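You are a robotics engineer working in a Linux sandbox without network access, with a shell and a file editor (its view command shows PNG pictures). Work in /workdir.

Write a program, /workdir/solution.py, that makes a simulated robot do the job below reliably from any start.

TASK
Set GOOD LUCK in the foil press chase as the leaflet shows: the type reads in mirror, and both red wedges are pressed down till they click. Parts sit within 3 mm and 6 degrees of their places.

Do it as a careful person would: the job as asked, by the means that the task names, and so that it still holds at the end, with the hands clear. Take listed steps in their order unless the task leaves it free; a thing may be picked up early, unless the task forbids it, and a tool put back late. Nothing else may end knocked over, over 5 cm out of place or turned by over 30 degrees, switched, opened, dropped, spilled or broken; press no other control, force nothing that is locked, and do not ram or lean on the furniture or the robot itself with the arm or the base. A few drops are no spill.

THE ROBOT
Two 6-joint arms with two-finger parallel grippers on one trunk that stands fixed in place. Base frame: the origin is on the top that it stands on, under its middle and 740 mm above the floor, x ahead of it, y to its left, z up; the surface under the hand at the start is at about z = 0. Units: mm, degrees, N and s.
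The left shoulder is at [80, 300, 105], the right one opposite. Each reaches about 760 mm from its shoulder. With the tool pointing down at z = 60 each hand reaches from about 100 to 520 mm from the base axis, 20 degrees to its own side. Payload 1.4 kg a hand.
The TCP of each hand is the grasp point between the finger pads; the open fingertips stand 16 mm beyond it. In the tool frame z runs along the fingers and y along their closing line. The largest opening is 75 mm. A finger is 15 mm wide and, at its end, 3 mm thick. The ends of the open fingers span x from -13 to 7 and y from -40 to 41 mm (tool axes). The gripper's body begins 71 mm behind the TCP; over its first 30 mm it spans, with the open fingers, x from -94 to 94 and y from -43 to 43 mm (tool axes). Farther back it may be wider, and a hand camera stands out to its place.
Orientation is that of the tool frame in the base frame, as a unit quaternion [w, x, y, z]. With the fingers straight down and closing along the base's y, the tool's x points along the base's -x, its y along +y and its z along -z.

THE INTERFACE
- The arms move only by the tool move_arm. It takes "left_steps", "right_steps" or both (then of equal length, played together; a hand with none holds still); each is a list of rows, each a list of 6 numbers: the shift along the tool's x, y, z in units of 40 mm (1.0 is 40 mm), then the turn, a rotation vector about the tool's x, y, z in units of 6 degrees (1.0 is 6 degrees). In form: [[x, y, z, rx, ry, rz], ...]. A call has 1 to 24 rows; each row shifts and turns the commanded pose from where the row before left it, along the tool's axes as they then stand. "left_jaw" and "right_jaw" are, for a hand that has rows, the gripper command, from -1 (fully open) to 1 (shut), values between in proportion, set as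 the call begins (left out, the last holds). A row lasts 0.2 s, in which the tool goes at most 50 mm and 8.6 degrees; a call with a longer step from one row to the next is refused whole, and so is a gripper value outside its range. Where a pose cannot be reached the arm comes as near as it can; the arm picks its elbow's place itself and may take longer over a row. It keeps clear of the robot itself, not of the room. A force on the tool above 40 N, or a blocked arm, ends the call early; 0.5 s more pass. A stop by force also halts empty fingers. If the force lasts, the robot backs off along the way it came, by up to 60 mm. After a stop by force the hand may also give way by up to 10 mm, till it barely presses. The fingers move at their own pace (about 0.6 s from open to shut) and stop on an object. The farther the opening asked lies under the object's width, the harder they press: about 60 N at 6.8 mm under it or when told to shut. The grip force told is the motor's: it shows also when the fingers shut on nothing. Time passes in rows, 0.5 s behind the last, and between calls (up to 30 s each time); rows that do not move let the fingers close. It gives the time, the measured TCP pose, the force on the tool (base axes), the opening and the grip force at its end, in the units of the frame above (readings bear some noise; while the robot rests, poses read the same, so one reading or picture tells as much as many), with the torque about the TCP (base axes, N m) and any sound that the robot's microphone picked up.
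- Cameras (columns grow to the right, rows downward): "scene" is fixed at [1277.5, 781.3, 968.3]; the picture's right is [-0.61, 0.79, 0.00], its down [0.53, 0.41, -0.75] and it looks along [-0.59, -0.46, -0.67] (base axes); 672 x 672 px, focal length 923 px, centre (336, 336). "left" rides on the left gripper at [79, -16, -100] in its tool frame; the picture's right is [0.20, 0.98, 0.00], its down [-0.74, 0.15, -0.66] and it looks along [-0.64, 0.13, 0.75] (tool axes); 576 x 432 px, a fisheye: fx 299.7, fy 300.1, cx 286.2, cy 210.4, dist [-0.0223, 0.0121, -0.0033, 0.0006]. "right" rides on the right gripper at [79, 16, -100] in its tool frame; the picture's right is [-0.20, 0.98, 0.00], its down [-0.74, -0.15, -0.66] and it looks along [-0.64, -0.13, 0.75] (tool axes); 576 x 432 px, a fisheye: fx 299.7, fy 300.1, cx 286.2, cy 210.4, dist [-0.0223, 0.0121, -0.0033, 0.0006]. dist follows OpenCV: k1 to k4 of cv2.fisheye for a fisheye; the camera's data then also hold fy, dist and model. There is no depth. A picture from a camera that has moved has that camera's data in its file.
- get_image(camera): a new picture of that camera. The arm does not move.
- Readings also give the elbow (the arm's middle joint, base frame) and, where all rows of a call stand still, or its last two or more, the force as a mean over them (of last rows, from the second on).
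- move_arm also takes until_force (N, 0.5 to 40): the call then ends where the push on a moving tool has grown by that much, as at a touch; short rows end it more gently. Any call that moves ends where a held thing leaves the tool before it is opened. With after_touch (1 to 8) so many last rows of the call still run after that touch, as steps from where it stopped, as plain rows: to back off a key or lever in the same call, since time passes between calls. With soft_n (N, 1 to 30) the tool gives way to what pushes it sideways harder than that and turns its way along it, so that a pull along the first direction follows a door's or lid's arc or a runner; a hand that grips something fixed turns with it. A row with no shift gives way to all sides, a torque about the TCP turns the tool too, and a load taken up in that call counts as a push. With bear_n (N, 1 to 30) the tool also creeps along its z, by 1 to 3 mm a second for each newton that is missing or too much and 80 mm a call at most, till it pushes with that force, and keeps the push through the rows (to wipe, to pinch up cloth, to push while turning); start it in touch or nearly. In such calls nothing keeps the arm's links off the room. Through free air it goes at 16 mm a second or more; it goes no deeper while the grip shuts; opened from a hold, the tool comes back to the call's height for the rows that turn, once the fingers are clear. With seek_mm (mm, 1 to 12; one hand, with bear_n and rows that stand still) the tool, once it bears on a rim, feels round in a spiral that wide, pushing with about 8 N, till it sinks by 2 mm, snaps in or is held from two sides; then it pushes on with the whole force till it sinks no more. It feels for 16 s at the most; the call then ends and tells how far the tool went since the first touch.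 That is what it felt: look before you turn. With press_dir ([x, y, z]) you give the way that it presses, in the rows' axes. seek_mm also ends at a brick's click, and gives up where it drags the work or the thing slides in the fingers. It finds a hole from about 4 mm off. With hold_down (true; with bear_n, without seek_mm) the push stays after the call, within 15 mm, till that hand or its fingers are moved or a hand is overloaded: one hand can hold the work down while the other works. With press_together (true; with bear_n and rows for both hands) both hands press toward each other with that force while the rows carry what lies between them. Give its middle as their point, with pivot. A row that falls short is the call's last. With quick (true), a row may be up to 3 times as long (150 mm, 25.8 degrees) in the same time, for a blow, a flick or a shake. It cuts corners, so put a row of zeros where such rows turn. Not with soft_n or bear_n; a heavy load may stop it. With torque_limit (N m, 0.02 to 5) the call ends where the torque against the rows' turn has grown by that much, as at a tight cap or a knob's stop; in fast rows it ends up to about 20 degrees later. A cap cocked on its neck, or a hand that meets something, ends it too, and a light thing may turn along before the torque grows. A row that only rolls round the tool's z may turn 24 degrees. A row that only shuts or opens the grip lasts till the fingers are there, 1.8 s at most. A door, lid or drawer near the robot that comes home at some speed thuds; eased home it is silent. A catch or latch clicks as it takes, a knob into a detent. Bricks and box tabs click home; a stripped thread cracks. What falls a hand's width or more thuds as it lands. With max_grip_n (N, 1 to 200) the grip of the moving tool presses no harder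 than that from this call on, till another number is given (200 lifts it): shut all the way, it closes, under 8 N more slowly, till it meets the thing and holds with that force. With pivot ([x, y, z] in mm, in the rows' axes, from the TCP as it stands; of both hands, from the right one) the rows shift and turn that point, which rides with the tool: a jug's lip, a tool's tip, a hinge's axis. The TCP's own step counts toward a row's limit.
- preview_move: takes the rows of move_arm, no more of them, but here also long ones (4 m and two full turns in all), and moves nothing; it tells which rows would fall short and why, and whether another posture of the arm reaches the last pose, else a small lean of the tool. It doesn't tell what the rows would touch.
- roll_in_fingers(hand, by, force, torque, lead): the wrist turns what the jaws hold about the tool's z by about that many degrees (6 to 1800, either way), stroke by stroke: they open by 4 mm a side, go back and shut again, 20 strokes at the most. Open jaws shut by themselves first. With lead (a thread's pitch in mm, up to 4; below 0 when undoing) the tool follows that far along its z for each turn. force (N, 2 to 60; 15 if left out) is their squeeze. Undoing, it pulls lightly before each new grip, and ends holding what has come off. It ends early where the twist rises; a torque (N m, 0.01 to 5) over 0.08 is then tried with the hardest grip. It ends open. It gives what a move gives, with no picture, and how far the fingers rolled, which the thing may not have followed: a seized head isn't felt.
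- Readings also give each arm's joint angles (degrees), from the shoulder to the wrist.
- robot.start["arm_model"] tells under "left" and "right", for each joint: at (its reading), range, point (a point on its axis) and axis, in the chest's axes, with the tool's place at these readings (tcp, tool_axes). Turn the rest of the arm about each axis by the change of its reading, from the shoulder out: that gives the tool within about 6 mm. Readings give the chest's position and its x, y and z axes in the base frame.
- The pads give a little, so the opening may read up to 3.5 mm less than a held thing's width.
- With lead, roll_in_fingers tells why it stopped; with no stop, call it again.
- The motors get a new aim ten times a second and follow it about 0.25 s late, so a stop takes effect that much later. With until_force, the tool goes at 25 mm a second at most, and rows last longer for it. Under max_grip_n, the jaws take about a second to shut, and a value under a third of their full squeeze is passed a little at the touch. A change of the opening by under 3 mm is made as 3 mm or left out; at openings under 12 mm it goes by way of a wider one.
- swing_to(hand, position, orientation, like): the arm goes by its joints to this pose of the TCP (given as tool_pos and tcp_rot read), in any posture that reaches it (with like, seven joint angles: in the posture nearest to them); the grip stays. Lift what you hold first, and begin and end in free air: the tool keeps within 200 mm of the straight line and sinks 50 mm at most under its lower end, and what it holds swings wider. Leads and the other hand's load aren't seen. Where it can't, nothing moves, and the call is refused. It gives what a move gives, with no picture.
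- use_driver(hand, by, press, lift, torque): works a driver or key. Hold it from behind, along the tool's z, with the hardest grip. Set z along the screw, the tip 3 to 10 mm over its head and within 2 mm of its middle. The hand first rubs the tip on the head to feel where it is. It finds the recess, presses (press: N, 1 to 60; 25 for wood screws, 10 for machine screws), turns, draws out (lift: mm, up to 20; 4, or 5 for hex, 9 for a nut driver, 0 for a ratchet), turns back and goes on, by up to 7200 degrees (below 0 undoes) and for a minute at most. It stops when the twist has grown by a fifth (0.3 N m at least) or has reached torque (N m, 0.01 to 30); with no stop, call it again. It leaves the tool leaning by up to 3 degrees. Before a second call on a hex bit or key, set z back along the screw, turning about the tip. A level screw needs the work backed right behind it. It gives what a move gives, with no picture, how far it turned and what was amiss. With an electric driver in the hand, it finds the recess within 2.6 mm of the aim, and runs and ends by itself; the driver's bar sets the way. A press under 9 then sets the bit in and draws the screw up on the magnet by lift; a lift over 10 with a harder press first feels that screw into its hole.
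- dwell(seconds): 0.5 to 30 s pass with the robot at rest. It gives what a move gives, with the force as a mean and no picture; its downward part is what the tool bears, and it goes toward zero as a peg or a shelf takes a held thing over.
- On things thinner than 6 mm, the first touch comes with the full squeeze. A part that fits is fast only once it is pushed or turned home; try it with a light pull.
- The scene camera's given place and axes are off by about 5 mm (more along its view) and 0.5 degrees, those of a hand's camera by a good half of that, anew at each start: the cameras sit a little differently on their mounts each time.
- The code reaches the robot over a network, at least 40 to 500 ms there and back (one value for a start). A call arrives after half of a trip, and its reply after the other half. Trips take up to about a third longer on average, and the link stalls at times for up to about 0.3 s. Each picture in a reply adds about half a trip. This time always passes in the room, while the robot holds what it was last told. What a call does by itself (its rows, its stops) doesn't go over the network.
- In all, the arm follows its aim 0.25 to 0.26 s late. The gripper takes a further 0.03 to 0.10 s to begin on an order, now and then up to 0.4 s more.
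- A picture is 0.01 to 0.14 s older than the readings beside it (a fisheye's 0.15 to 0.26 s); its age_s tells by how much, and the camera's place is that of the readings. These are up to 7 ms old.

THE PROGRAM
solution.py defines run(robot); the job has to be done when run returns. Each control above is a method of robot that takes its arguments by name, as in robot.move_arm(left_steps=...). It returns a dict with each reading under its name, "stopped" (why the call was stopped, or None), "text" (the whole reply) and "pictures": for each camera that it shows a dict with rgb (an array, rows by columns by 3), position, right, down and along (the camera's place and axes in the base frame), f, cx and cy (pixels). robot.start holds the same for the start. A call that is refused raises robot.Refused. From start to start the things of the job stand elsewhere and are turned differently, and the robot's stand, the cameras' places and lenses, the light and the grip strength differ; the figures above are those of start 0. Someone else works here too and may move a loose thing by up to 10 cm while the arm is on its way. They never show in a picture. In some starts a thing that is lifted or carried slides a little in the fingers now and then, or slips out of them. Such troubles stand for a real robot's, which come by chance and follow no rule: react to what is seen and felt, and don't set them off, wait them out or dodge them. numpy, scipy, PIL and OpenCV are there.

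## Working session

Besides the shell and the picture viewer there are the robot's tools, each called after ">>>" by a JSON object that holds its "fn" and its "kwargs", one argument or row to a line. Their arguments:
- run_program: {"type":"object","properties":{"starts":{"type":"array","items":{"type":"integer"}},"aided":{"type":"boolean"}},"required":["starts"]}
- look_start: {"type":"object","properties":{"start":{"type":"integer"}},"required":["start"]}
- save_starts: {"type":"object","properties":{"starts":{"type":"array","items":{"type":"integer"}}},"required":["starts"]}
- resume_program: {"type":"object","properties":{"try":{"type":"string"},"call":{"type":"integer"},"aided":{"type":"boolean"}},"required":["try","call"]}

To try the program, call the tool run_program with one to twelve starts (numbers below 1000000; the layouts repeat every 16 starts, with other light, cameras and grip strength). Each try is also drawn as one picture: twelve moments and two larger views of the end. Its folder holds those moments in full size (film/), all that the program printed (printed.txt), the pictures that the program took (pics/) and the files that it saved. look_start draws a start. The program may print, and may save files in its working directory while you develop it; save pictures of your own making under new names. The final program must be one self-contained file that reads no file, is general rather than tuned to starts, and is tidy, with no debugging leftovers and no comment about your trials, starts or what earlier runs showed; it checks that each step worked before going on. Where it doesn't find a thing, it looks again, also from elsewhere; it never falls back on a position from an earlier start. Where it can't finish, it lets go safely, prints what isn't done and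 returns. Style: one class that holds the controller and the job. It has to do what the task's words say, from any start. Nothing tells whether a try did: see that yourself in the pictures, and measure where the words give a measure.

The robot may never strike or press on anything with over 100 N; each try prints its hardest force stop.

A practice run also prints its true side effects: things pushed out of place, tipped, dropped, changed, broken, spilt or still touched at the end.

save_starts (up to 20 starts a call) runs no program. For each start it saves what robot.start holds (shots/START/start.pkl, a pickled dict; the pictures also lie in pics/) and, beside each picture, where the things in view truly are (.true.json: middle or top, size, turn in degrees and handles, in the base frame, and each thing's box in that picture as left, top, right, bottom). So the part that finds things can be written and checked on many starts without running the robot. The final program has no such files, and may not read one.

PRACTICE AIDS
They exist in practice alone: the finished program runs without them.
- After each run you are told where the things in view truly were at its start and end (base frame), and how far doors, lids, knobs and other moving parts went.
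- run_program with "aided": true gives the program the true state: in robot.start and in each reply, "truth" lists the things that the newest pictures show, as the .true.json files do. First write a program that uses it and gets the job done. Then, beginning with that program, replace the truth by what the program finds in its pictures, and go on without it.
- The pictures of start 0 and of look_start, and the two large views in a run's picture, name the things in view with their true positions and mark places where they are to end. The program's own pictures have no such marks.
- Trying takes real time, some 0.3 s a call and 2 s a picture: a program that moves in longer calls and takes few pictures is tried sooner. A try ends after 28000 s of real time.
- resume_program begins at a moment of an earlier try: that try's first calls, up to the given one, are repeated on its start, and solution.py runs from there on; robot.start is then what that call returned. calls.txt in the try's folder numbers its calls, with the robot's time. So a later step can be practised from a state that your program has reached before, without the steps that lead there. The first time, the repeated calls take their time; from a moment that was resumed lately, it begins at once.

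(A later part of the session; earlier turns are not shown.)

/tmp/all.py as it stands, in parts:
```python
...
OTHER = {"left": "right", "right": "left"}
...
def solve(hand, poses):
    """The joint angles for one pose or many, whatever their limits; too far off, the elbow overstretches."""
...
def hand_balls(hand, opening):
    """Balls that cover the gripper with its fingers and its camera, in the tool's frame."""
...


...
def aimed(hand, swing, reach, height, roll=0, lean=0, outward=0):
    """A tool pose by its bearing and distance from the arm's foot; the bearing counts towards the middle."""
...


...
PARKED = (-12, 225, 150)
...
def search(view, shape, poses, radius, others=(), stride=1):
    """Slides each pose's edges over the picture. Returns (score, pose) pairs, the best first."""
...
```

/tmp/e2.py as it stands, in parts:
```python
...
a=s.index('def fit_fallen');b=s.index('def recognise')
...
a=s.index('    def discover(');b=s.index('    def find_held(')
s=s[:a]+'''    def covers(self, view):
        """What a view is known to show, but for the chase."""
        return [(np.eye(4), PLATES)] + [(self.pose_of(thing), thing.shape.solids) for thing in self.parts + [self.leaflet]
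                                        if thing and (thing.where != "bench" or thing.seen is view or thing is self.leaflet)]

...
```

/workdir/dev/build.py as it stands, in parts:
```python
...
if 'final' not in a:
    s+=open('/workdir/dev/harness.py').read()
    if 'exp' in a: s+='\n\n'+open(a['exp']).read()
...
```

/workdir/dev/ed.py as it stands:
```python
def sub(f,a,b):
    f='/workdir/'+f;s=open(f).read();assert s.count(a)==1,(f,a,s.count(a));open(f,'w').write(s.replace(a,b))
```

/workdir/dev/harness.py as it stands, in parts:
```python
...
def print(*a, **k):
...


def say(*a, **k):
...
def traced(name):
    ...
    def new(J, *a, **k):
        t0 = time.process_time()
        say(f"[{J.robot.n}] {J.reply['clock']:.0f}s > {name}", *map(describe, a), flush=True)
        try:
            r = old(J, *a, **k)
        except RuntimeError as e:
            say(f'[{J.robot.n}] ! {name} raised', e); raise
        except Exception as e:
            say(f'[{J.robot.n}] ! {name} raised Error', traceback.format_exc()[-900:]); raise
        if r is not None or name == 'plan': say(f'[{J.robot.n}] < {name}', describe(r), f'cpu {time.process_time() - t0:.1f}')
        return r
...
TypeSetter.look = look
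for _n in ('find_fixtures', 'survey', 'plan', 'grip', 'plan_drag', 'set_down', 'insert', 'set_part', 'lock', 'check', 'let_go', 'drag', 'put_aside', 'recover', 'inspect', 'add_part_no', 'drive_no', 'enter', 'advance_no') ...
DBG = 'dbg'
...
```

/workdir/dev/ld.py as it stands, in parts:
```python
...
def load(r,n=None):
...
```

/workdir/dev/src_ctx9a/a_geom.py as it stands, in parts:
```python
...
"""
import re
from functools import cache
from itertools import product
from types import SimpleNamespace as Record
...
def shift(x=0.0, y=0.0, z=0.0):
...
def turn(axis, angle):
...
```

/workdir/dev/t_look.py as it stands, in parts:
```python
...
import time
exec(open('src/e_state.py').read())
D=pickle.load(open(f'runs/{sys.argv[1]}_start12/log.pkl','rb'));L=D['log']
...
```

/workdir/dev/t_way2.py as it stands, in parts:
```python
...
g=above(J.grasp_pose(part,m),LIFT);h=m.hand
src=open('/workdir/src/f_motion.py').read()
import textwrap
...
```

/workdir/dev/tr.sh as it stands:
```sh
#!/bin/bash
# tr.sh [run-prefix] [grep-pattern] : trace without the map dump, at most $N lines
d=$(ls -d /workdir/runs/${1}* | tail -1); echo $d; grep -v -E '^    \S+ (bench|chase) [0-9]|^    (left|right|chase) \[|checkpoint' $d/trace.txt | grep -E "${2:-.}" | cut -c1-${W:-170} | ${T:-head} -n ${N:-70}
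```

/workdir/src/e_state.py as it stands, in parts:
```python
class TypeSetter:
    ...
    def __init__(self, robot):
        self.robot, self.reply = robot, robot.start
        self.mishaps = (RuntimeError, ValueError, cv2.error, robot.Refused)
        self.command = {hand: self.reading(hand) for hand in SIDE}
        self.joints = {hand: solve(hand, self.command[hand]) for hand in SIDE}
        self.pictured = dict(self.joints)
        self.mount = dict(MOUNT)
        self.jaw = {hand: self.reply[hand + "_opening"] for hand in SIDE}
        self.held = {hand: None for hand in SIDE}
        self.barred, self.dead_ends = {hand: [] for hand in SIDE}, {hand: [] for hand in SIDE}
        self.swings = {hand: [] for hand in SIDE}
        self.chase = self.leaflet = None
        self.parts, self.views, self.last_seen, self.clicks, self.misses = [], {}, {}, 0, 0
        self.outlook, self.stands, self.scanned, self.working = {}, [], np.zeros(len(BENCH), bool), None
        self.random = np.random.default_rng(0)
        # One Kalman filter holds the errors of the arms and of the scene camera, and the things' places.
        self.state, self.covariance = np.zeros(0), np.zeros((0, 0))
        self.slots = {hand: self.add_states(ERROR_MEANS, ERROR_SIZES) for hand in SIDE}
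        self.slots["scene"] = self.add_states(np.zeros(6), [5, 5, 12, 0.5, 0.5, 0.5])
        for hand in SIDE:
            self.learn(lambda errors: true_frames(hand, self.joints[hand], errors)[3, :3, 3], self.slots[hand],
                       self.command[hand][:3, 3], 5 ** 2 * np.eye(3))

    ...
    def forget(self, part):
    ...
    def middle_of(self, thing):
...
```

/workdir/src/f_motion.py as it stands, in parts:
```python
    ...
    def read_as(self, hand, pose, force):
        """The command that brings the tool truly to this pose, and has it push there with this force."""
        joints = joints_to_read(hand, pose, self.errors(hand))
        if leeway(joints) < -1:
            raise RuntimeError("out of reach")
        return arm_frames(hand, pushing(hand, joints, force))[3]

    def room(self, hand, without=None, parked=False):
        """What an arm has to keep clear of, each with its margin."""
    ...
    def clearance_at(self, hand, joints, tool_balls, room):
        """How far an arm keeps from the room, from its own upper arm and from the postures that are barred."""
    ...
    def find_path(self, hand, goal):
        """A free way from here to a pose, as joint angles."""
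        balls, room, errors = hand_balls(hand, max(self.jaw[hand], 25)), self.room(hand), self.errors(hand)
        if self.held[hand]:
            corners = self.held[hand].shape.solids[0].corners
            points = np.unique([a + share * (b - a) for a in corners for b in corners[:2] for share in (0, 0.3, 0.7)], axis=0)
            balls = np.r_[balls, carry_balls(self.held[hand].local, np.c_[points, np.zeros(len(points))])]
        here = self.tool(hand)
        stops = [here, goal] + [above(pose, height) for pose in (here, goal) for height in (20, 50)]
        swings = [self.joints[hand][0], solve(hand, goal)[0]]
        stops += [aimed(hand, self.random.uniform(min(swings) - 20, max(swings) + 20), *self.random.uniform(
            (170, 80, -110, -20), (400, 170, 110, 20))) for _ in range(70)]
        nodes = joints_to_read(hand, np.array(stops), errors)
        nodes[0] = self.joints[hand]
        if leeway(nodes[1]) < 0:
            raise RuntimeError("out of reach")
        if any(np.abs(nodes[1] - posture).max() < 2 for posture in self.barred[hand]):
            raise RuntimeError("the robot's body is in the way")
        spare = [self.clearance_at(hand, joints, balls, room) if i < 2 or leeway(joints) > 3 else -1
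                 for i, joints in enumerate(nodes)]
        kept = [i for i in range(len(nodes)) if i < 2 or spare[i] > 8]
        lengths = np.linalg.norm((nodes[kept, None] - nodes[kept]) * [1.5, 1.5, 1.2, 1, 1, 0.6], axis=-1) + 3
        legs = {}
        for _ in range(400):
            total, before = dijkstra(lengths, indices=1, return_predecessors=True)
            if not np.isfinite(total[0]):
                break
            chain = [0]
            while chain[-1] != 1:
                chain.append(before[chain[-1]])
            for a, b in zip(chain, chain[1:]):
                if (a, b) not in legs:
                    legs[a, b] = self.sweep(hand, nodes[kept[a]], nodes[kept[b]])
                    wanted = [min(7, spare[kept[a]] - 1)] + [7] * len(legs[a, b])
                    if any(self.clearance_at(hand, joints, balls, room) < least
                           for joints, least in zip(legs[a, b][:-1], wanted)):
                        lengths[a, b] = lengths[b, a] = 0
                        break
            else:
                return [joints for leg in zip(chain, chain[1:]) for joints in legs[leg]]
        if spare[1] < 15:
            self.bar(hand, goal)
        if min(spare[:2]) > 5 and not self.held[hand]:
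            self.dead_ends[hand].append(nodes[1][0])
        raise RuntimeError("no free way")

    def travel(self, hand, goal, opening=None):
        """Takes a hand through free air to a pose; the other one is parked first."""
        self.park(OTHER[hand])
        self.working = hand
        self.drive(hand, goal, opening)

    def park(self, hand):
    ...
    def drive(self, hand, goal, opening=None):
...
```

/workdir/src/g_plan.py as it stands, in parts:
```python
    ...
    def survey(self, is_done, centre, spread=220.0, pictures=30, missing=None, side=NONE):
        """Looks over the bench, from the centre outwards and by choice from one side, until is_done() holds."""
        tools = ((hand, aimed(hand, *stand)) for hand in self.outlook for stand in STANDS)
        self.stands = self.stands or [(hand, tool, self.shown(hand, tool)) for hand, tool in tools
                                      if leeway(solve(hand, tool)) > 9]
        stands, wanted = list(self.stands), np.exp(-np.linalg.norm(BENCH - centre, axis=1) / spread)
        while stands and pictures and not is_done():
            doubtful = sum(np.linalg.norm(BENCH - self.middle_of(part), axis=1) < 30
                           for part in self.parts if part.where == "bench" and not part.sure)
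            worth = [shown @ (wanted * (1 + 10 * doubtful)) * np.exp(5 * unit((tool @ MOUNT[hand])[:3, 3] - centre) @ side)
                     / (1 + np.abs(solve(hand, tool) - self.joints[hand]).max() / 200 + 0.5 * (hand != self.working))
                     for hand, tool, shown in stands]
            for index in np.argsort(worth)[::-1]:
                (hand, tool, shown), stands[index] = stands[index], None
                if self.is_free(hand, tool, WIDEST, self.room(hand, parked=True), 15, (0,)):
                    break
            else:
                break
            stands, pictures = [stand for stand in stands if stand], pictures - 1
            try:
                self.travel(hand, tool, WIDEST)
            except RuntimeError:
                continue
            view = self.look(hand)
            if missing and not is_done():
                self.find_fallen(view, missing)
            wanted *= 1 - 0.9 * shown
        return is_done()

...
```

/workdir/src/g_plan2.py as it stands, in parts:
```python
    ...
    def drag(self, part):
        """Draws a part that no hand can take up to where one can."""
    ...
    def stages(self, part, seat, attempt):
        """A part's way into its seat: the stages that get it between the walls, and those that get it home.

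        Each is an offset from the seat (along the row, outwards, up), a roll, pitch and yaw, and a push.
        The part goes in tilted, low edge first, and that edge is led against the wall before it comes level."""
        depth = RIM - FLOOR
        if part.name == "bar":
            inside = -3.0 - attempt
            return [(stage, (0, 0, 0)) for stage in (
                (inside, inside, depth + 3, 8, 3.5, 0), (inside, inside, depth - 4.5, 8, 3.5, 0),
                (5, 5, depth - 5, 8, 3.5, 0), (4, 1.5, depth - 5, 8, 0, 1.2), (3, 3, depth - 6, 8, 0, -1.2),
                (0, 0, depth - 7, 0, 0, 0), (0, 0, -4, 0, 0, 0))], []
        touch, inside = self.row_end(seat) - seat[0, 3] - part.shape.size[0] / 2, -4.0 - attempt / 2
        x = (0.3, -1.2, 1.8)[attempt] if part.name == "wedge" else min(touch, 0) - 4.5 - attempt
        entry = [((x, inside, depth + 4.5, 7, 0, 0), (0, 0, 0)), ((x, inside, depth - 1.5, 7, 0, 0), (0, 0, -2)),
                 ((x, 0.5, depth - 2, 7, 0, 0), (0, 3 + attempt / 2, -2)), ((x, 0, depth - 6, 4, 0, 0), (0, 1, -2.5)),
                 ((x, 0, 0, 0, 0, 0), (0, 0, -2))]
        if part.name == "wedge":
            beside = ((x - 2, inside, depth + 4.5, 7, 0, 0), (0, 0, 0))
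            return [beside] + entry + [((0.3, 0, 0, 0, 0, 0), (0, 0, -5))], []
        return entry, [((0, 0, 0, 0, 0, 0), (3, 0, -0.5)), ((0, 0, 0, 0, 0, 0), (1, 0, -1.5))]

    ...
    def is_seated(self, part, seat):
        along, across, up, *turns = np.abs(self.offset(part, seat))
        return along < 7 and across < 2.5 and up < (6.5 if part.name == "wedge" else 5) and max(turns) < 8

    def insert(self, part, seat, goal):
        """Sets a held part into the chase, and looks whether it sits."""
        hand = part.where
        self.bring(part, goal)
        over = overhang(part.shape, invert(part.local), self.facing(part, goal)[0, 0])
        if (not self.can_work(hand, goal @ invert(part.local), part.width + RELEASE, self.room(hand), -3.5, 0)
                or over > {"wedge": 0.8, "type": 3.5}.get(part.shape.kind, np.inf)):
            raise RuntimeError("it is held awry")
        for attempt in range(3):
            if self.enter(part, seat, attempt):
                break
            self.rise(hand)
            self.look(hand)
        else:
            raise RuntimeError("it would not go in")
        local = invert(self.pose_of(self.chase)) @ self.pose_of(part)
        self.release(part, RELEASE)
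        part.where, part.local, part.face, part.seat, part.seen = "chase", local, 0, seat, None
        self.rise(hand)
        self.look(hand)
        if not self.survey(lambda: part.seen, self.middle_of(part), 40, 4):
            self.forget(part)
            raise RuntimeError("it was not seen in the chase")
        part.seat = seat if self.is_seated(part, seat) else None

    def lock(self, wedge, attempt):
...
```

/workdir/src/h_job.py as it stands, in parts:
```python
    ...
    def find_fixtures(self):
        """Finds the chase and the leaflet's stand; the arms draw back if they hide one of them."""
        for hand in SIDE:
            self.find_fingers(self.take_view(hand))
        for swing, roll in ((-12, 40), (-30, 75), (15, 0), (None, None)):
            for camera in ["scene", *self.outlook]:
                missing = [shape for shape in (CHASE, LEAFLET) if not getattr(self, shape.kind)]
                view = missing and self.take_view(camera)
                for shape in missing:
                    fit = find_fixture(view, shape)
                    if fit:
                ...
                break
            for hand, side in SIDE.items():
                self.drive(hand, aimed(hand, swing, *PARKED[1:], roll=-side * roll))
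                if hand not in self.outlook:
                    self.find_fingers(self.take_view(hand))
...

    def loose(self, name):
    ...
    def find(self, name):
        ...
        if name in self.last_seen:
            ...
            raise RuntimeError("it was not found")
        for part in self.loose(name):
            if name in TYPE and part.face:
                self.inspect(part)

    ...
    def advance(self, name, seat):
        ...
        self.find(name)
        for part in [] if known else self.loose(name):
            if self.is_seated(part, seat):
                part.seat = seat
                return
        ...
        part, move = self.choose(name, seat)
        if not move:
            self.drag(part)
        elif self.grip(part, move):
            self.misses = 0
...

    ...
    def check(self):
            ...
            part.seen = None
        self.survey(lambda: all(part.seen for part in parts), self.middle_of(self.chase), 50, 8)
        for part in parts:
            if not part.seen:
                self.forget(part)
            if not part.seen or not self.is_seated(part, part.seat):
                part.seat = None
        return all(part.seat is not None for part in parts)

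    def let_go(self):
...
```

View /workdir/dev/m0.png

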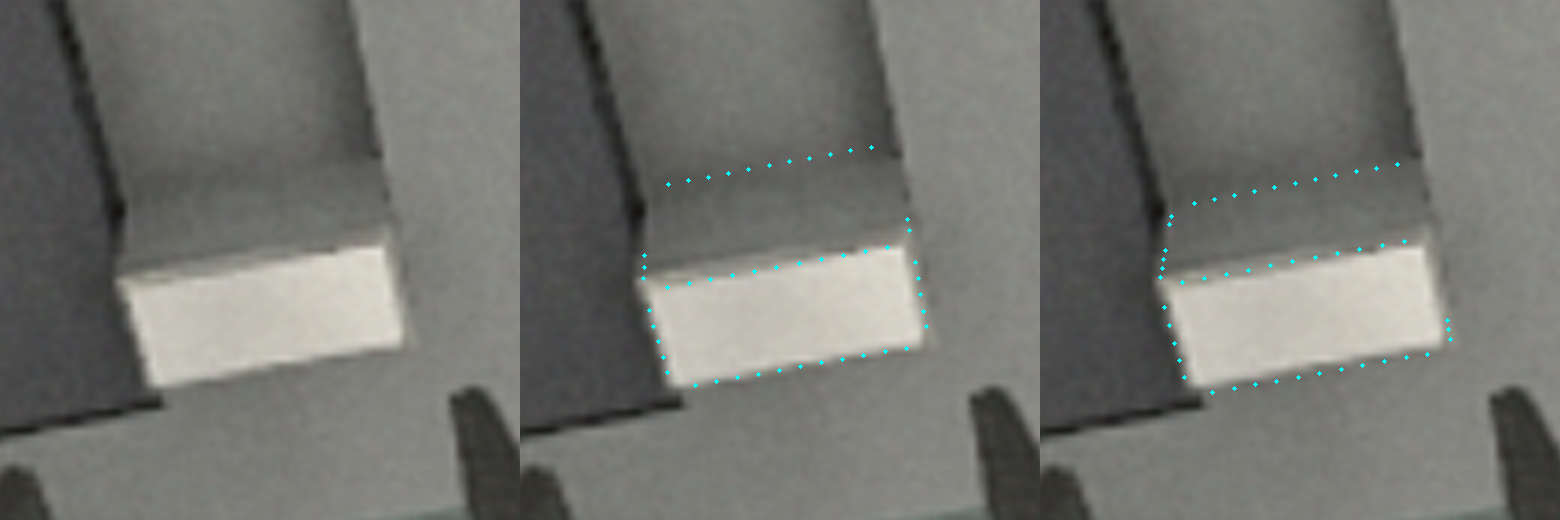

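```bash
cd /workdir && N=48 W=150 dev/tr.sh 037_start96 'bar' | grep -E 'stage|held|> grip|enter|look' | sed -n '8,60p'; N=20 W=150 dev/tr.sh 037_start101 'stage bar|held bar'
```

```text
  [46] look left [684.6 265.9  17.2]h173 - - bar   0.1s
  [48] look left [684.7 264.3  17.6]h173 - - bar   0.1s
  [54] look left [600.4 245.4  53.1]h173 - - bar   0.3s
[54] 83s > grip <bar> <left lean 25 seats False n 2 skew 0 goal [380. 350.]>
  [56] look left [616.3 244.2  53.6]h174 - - E bar   0.2s
/workdir/runs/037_start101
    held bar True [-0.4  0.3  0.6 -0.1 -0.6  0.3] 
    [41] stage bar at [-3.  -1.2 19.2 -7.4  3.6  0.2] F [ 0.3 -0.8 -1.4] open 17.6
    held bar True [-0.5  0.4  1.1 -0.1 -0.8  0.3] 
    [44] stage bar at [-2.9 -2.6 11.5 -7.9  3.5  0.2] F [-1.5 -1.  -2.3] open 17.6
    [45] stage bar at [-1.2 -0.4  9.5 -9.3  4.6  0.1] F [-1.9 -2.2 -0.9] open 17.6
    [46] stage bar at [-0.8 -0.9  6.3 -8.8  1.4  0.5] F [ 1.4  1.2 -0.5] open 17.6
    [47] stage bar at [-1.   0.9  6.8 -8.7  1.  -0.7] F [ 1.  -0.4  0.1] open 17.6
    [48] stage bar at [-1.9  0.8  6.7 -0.4  0.3 -0.4] F [-0.1 -1.4  1.5] open 17.6
    [49] stage bar at [-1.5  0.7  3.9 -0.1  0.2 -0.4] F [2.  0.4 3.1] open 17.6
    held bar True [-0.5  0.3  0.5 -0.   1.7  0.3] 
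    [52] stage bar at [-4.  -1.9 21.1 -7.6  3.5  0.1] F [-0.3 -0.7 -1. ] open 17.6
    held bar True [-0.6  0.5  1.1 -0.2  1.4  0.4] 
    [55] stage bar at [-4.9 -3.9 11.3 -8.2  3.5  0.5] F [-0.2 -1.1 -1.4] open 17.6
    [56] stage bar at [-0.8 -0.2 12.3 -8.9  4.4  0.3] F [-1.8 -1.3 -1. ] open 17.6
    [57] stage bar at [ 1.9 -1.1  5.2 -8.5  0.8  0.7] F [ 0.5 -0.1 -1.3] open 17.6
    [58] stage bar at [ 1.2 -0.   5.  -8.8  0.3 -0.4] F [ 0.8 -1.2 -1.3] open 17.6
    [59] stage bar at [ 1.8 -0.8  0.8 -0.4 -0.4 -0.5] F [ 3.4  2.9 -0.8] open 17.6
    [60] stage bar at [ 1.5 -0.5 -1.7 -0.4 -0.6 -0.2] F [0.1 0.3 0.7] open 17.6
```

```bash
cd /workdir; sed -n '/> grip <bar> <left lean 25 seats False/,/SEATED bar/p' runs/037_start96/trace.txt | grep -E 'stage|held|> grip|enter|look' | cut -c1-140 | head -52
```

```text
[54] 83s > grip <bar> <left lean 25 seats False n 2 skew 0 goal [380. 350.]>
  [56] look left [616.3 244.2  53.6]h174 - - E bar   0.2s
[56] 87s > grip <bar> <left nip [50.  0. 18.] z [-0.5  -0.01 -0.87] skew -5 stroke [-69.   9.   0.]>
  [59] look left [624.  244.   55.1]h168 - - E bar   0.2s
  [61] look left [634.9 242.8  20.4]h168 - - bar   0.1s
  [63] look left [634.3 242.6  18.3]h168 - - bar   0.1s
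  [69] look left [559.  252.6  48.5]h169 C - E L bar   0.5s
[69] 104s > grip <bar> <left lean 25 seats True n 1 skew 0 goal [447. 163.]>
  [71] look left [609.8 244.5  62.2]h168 - - E bar NEW [('O', 0, 700, 163)] GONE ['O'] 0.5s
  [73] look left [609.3 242.   18.2]h168 - - bar   0.1s
  [75] look left [613.6 242.   18. ]h168 - - bar   0.1s
  [77] look left [612.2 241.3  19.3]h168 - - bar   0.1s
    held bar True [-1.7  0.1  1.8 -0.  -0.5  0.1] 
  [81] look left [438.7 164.5  54.2]h180 C L G D bar^   1.2s
[81] 120s > enter <bar> [0. 0. 6.]h0 0
    [82] stage bar at [-2.3 -2.6 20.  -7.8  3.2  0.2] F [-1.2 -0.2 -1.4] open 17.0
    held bar True [-1.8  0.1  2.1 -0.  -0.6  0.1] 
  [83] look left [443.  163.8  46.1]h177 C - bar^   0.2s
    [85] stage bar at [-2.6 -3.1 11.7 -7.7  3.5  0.3] F [ 0.   0.1 -1.4] open 17.0
    [86] stage bar at [-0.8  1.6 13.3 -8.8  4.6  0.7] F [-1.9 -0.7 -0.6] open 17.0
    [87] stage bar at [ 4.2  0.   8.6 -8.3  0.4  0.9] F [-2.1  0.7 -0.1] open 17.0
    [88] stage bar at [ 2.7  3.5  8.8 -8.3  0.6 -0.9] F [ 0.6 -0.2 -0.8] open 17.0
    [89] stage bar at [ 2.4  2.3  6.8  0.  -0.2 -0.3] F [-0.7  1.3  1.3] open 17.0
    [90] stage bar at [ 2.3  2.3  6.3  0.  -0.2 -0.3] F [-0.1  2.1  5.3] open 17.0
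[90] < enter False cpu 0.3
    held bar True [-1.6  0.1  1.7  0.  -0.2  0.2] 
  [92] look left [435.2 161.7  65. ]h180 C L G D C wedge bar^   0.8s
[92] 136s > enter <bar> [0. 0. 6.]h0 1
    [93] stage bar at [-2.7 -3.1 21.9 -7.8  3.9  0. ] F [ 0.1 -0.5 -0.2] open 17.0
    held bar True [-2.1  0.   1.9  0.1 -1.1  0.5] 
  [94] look left [443.2 164.5  48.1]h176 C - bar^   0.1s
    [96] stage bar at [-4.8 -2.7 12.9 -8.   3.7  0.3] F [-1.9  1.1 -0.8] open 17.0
    [97] stage bar at [-1.4  1.  12.3 -9.   4.2  0.6] F [-2.6 -1.1 -0.7] open 17.0
    [98] stage bar at [ 2.7  1.3  8.3 -8.1  0.2  1.2] F [ 1.9  0.1 -2.2] open 17.0
    [99] stage bar at [ 2.8  3.2  7.7 -8.3 -0.1 -0.6] F [ 1.6 -1.8 -1.4] open 17.0
    [100] stage bar at [ 2.2  2.7  5.9  0.1 -0.7 -0.5] F [0.  1.4 1.1] open 17.0
    [101] stage bar at [ 2.3  2.9  4.8  0.2 -0.5 -0.5] F [-1.5  2.   5.5] open 17.0
[101] < enter False cpu 0.2
    held bar True [-1.8  0.2  1.7  0.1  0.7  0.3] 
  [103] look left [438.1 161.   64.1]h-180 C L G D C wedge bar^   0.8s
[103] 153s > enter <bar> [0. 0. 6.]h0 2
    [104] stage bar at [-5.4 -4.3 23.3 -7.7  3.9  0.3] F [-0.3  0.6 -1.2] open 17.0
    held bar True [-1.9  0.2  2.4  0.1  0.7  0.4] 
  [105] look left [445.6 165.3  49.1]h177 C - bar^   0.1s
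    [107] stage bar at [-5.5 -4.8 13.3 -8.1  3.6  0.2] F [ 0.9 -0.4 -0.9] open 17.0
    [108] stage bar at [-1.3  2.  13.  -8.8  4.6  0.5] F [-3.3  0.2 -1.4] open 17.0
    [109] stage bar at [ 3.4  1.2  8.4 -8.2  0.5  1.2] F [ 1.1 -0.2 -0.6] open 17.0
    [110] stage bar at [ 2.9  3.9  7.8 -8.2 -0.1 -0.8] F [ 2.8 -0.4 -0.6] open 17.0
    [111] stage bar at [ 2.3  2.8  6.4  0.4 -0.4 -0.3] F [ 2.1 -0.7 -0.9] open 17.0
    [112] stage bar at [ 2.7  3.4  6.2  0.3 -0.4 -0.5] F [-1.5  0.4  4.7] open 17.0
[112] < enter False cpu 0.2
    held bar True [-1.9  0.1  1.9  0.2  0.7  0.5] 
```

```bash
cd /workdir && python - <<'EOF'
import glob,re
for d in sorted(glob.glob('runs/0[23]*')):
    try: L=open(d+'/trace.txt').read().splitlines()
    except: continue
    cur=None
    for l in L:
        if '> enter <bar>' in l: cur=[];att=l.split()[-1]
        elif cur is not None and 'stage bar' in l:
            cur.append([float(x) for x in re.search(r'at \[([^\]]*)\]',l)[1].split()])
        elif cur is not None and '< enter' in l:
            c=cur[-6:]
            if len(c)==6 and att=='0': print(d[5:],att,l.split()[3][0],' '.join(f'({a[0]:.0f},{a[1]:.0f},{a[2]:.1f})' for a in c))
            cur=None
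EOF
```

```text
020_start48 0 T (-3,-3,11.5) (1,-0,8.2) (1,-2,6.7) (1,0,6.4) (0,-1,-0.1) (-0,-2,-1.7)
020_start50 0 T (-2,-3,12.7) (-0,0,10.8) (-0,-0,6.4) (-1,0,4.8) (-1,-1,0.0) (-0,-1,-1.1)
020_start51 0 T (-3,-3,12.9) (-1,-1,10.8) (1,-2,6.3) (1,-1,5.7) (2,-2,1.4) (2,-1,-1.0)
020_start53 0 T (-3,-2,11.9) (1,1,10.1) (1,-0,5.7) (0,1,5.6) (1,1,0.7) (1,1,-1.9)
020_start54 0 T (-3,-4,11.3) (0,-0,9.6) (-1,-2,5.5) (0,-1,4.6) (-1,-1,1.3) (-1,-1,-1.4)
020_start61 0 F (-3,-2,12.7) (2,2,11.3) (2,3,9.8) (1,6,9.7) (-4,4,7.9) (-4,4,7.4)
020_start61 0 F (-3,-2,12.7) (5,5,7.0) (4,2,8.9) (3,4,9.1) (1,2,8.0) (0,2,6.1)
030_start65 0 T (-2,-3,12.6) (-2,0,11.6) (-2,-1,7.2) (-2,0,6.4) (-2,-1,1.0) (-2,-0,-0.2)
030_start68 0 T (-2,-3,11.3) (1,-1,11.3) (0,-2,6.1) (0,-0,5.8) (0,-2,0.9) (0,-2,-0.9)
030_start71 0 T (-3,-3,12.1) (2,0,9.7) (2,0,6.1) (1,1,5.5) (1,1,2.0) (1,1,-0.7)
030_start72 0 T (-2,-2,12.3) (0,0,11.9) (0,-0,6.4) (-0,1,6.2) (0,-0,1.7) (-0,-0,-0.4)
030_start73 0 T (-3,-2,11.2) (1,1,10.3) (2,-1,6.2) (1,0,5.1) (1,-0,0.1) (1,0,-1.4)
031_start74 0 T (-2,-2,12.3) (1,0,12.0) (2,-1,5.5) (1,0,4.9) (1,-0,0.9) (1,-0,-1.5)
031_start75 0 T (-2,-3,12.9) (1,1,12.1) (1,-1,5.5) (1,-0,5.8) (0,-1,1.7) (0,-1,-1.3)
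031_start76 0 T (-3,-3,12.4) (0,1,10.6) (0,-1,6.5) (-0,1,5.9) (-1,-0,0.5) (-1,-0,-1.1)
031_start78 0 T (-2,-3,12.1) (0,1,11.2) (-0,-1,6.1) (-0,0,6.3) (-0,-1,-0.0) (-0,0,-1.0)
031_start79 0 T (-4,-2,12.3) (-0,1,9.7) (-1,-1,6.2) (0,0,6.1) (-1,-1,1.0) (-1,-1,-1.2)
034_start65 0 T (-2,-2,12.9) (-1,0,12.1) (-1,-1,8.2) (-2,0,7.3) (-1,-1,1.9) (-1,-1,0.7)
034_start71 0 T (-2,-2,13.2) (1,-0,9.2) (2,0,7.1) (1,0,5.6) (1,0,1.6) (1,0,0.4)
034_start72 0 T (-2,-3,12.3) (0,0,12.5) (-0,-0,7.1) (-0,1,6.2) (-0,-0,1.4) (-0,-0,-0.4)
035_start65 0 F (-2,-4,15.4) (2,1,12.1) (2,-0,8.3) (2,2,7.6) (2,-0,5.5) (3,0,4.4)
035_start65 0 T (-2,-2,12.5) (-1,0,10.9) (-1,-1,6.6) (-1,0,6.1) (-1,-1,0.6) (-1,-0,0.2)
035_start72 0 T (-4,-4,12.2) (0,0,12.7) (0,-2,6.2) (-0,0,6.2) (-0,0,2.5) (0,0,-1.1)
035_start74 0 T (-4,-2,13.4) (0,1,12.9) (-0,-1,9.7) (-0,0,8.8) (-1,-1,3.1) (-1,-0,0.4)
035_start75 0 T (-2,-2,11.5) (-0,1,11.0) (1,-1,4.8) (-0,0,4.2) (1,-1,0.3) (1,-0,-1.8)
037_start100 0 T (-2,-2,12.4) (0,1,12.3) (-0,-2,6.9) (0,0,6.1) (-1,-1,0.3) (-1,-1,0.0)
037_start101 0 F (-3,-3,11.5) (-1,-0,9.5) (-1,-1,6.3) (-1,1,6.8) (-2,1,6.7) (-2,1,3.9)
037_start102 0 T (-3,-3,11.2) (1,0,10.0) (0,-1,5.9) (1,-1,5.1) (-0,-1,1.0) (-2,-0,-1.3)
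037_start103 0 T (-2,-2,12.4) (1,0,11.3) (2,-1,5.1) (2,1,5.2) (2,1,2.9) (2,1,-2.2)
037_start96 0 F (-3,-3,11.7) (-1,2,13.3) (4,0,8.6) (3,4,8.8) (2,2,6.8) (2,2,6.3)
037_start96 0 T (-2,-3,9.4) (-1,1,9.9) (-1,-1,6.9) (-1,1,5.4) (-2,-1,-0.2) (-2,-0,-1.8)
037_start97 0 T (-2,-2,11.7) (-0,1,11.2) (0,-0,6.3) (-0,1,5.9) (0,-0,0.7) (0,-0,0.0)
037_start98 0 T (-2,-2,12.0) (1,0,10.0) (1,-0,6.1) (0,1,5.8) (1,-1,-0.1) (1,-0,-0.9)
```

```bash
cd /workdir && cat > /tmp/e.py <<'EOF'
exec(open('/workdir/dev/ed.py').read())
sub('src/a_geom.py','''import re
''','''import re
from contextlib import suppress
''')
sub('src/e_state.py','(RuntimeError, ValueError, cv2.error, robot.Refused)','(RuntimeError, LookupError, ValueError, cv2.error, robot.Refused)')
sub('src/f_motion.py','''        """A free way from here to a pose, as joint angles."""''','''        """A free way from here to a pose, as joint angles. Where there is none, it raises a LookupError."""''')
sub('src/f_motion.py','''        swings = [self.joints[hand][0], solve(hand, goal)[0]]
''','''        stops += [shift(*turn(Z, angle)[:3, 0] * 60) @ here for angle in range(0, 360, 45) if here[2, 3] > 80]
        swings = [self.joints[hand][0], solve(hand, goal)[0]]
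''')
sub('src/f_motion.py','''            raise RuntimeError("out of reach")
        if any(np.abs(nodes[1] - posture).max() < 2 for posture in self.barred[hand]):
            raise RuntimeError("the robot's body is in the way")''','''            raise LookupError("out of reach")
        if any(np.abs(nodes[1] - posture).max() < 2 for posture in self.barred[hand]):
            raise LookupError("the robot's body is in the way")''')
sub('src/f_motion.py','''                    wanted = [min(7, spare[kept[a]] - 1)] + [7] * len(legs[a, b])
''','''                    wanted = np.minimum(7, spare[kept[a]] - 1 + 10 * np.arange(len(legs[a, b])))
''')
sub('src/f_motion.py','raise RuntimeError("no free way")','raise LookupError("no free way")')
sub('src/f_motion.py','''        """Takes a hand through free air to a pose; the other one is parked first."""
        self.park(OTHER[hand])
''','''        """Takes a hand through free air to a pose; the other one is parked first, if it can be."""
        with suppress(LookupError):
            self.park(OTHER[hand])
''')
sub('src/f_motion.py','''            raise RuntimeError("the robot's body is in the way")
        stopped''','''            raise LookupError("the robot's body is in the way")
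        stopped''')
sub('src/g_plan.py','''            except RuntimeError:
                continue''','''            except self.mishaps:
                continue''')
sub('src/g_plan.py','''        self.park(OTHER[hand])
        wide''','''        with suppress(LookupError):
            self.park(OTHER[hand])
        wide''')
sub('src/h_job.py','''                self.drive(hand, aimed(hand, swing, *PARKED[1:], roll=-side * roll))
''','''                with suppress(LookupError):
                    self.drive(hand, aimed(hand, swing, *PARKED[1:], roll=-side * roll))
''')
sub('src/g_plan2.py','''            inside = -3.0 - attempt
''','''            inside, low = -3.0 - attempt, depth - 5 - 2 * attempt
''')
sub('src/g_plan2.py','''(inside, inside, depth - 4.5, 8, 3.5, 0),
                (5, 5, depth - 5, 8, 3.5, 0), (4, 1.5, depth - 5, 8, 0, 1.2), (3, 3, depth - 6, 8, 0, -1.2),
                (0, 0, depth - 7, 0, 0, 0), (0, 0, -4, 0, 0, 0))], []''','''(inside, inside, low + 0.5, 8, 3.5, 0),
                (5, 5, low, 8, 3.5, 0), (4, 1.5, low, 8, 0, 1.2), (3, 3, low - 1, 8, 0, -1.2),
                (0, 0, low - 2, 0, 0, 0), (0, 0, -4 - attempt, 0, 0, 0))], []''')
sub('src/g_plan2.py','''        return along < 7 and across < 2.5 and up < (6.5 if part.name == "wedge" else 5) and max(turns) < 8
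''','''        return (along < 7 and across < 2.5 and up < (6.5 if part.name == "wedge" else 5)
                and max(turns) < (12 if part.name == "spacer" else 8))

    def verify(self, parts, pictures):
        """Looks at set parts till each has shown in its seat, and tells whether all did.

        One that shows only out of its seat is loose again; one that doesn't show at all is lost."""
        shown = set()

        def all_sit():
            for part in parts:
                if part.seen and not self.is_seated(part, part.seat):
                    shown.add(id(part))
                    part.seen = None
            return all(part.seen for part in parts)

        self.survey(all_sit, np.mean([self.middle_of(part) for part in parts], axis=0), 45, pictures)
        for part in parts:
            if not part.seen:
                part.seat = None
                if id(part) not in shown:
                    self.forget(part)
        return all(part.seen for part in parts)
''')
sub('src/g_plan2.py','''        if not self.survey(lambda: part.seen, self.middle_of(part), 40, 4):
            self.forget(part)
            raise RuntimeError("it was not seen in the chase")
        part.seat = seat if self.is_seated(part, seat) else None
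''','''        if not self.verify([part], 4):
            raise RuntimeError("it was not seen in its seat")
''')
sub('src/h_job.py','''        self.survey(lambda: all(part.seen for part in parts), self.middle_of(self.chase), 50, 8)
        for part in parts:
            if not part.seen:
                self.forget(part)
            if not part.seen or not self.is_seated(part, part.seat):
                part.seat = None
        return all(part.seat is not None for part in parts)
''','''        return self.verify(parts, 8)
''')
sub('src/h_job.py','''        for part in [] if known else self.loose(name):
            if self.is_seated(part, seat):
''','''        for part in self.loose(name):
            if all(part is not other for other in known) and self.is_seated(part, seat):
''')
sub('src/h_job.py','''        if not move:
            self.drag(part)
''','''        if not move and part.where == "chase":
            self.forget(part)
            raise RuntimeError("it lies in the chase where no hand can take it")
        if not move:
            self.drag(part)
''')
sub('dev/harness.py','''        except RuntimeError as e:
            say(f'[{J.robot.n}] ! {name} raised', e); raise
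        except Exception as e:
''','''        except Exception as e:
            if type(e) in (RuntimeError, LookupError): say(f'[{J.robot.n}] ! {name} raised', e); raise
''')
sub('dev/harness.py',"'lock', 'check',","'lock', 'check', 'verify',")
EOF
python /tmp/e.py && python dev/build.py && cat > /tmp/q.py <<'EOF'
J=load('037_start99')
J.robot.move_arm=lambda **k: (_ for _ in ()).throw(KeyboardInterrupt(str(np.round(k.get('left_steps',[]),2))))
try: J.find_fixtures()
except KeyboardInterrupt as e: print(e)
h='left';room=J.room(h);balls=hand_balls(h,75)
for k in range(3): print([round(float(J.clearance_at(h,j,balls,room))) for j in J.find_path(h,aimed(h,*PARKED,roll=-40))])
EOF
dev/py /tmp/q.py
```

```text
2299 lines
[0] 0s > find_fixtures
[[ 0.38  0.51 -0.16 -0.01  0.1  -0.14]
 [ 0.43  0.45 -0.15  0.01  0.1  -0.14]
 [ 0.46  0.41 -0.15  0.02  0.1  -0.14]
 [ 0.48  0.37 -0.14  0.03  0.1  -0.14]
 [ 0.5   0.33 -0.14  0.04  0.1  -0.14]
 [ 0.15 -0.18 -0.   -0.02 -0.12  1.08]
 [ 0.13 -0.18 -0.   -0.03 -0.12  1.09]
 [ 0.11 -0.18 -0.   -0.03 -0.12  1.09]
 [ 0.09 -0.19 -0.01 -0.04 -0.11  1.09]
 [ 0.07 -0.19 -0.01 -0.04 -0.11  1.09]
 [ 0.    0.    0.    0.    0.    0.  ]
 [ 0.    0.    0.    0.    0.    0.  ]]
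[-7, 10, 29, 15, 28, 20, 23, 30, 33]
[-18, -7, 8, 29, 44, 36, 48, 45, 33]
[-20, -14, -3, 10, 27, 39, 38, 33]
```

```bash
cd /workdir && cat > /tmp/e.py <<'EOF'
exec(open('/workdir/dev/ed.py').read())
sub('src/g_plan2.py','''        """Sets a held part into the chase, and looks whether it sits."""
        hand = part.where
''','''        """Sets a held part into the chase, and looks whether it sits, unless a click has told so."""
        hand, clicks = part.where, self.clicks
''')
sub('src/g_plan2.py','''        if not self.verify([part], 4):''','''        if self.clicks == clicks and not self.verify([part], 4):''')
EOF
python /tmp/e.py && python dev/build.py
```

```text
2299 lines
```

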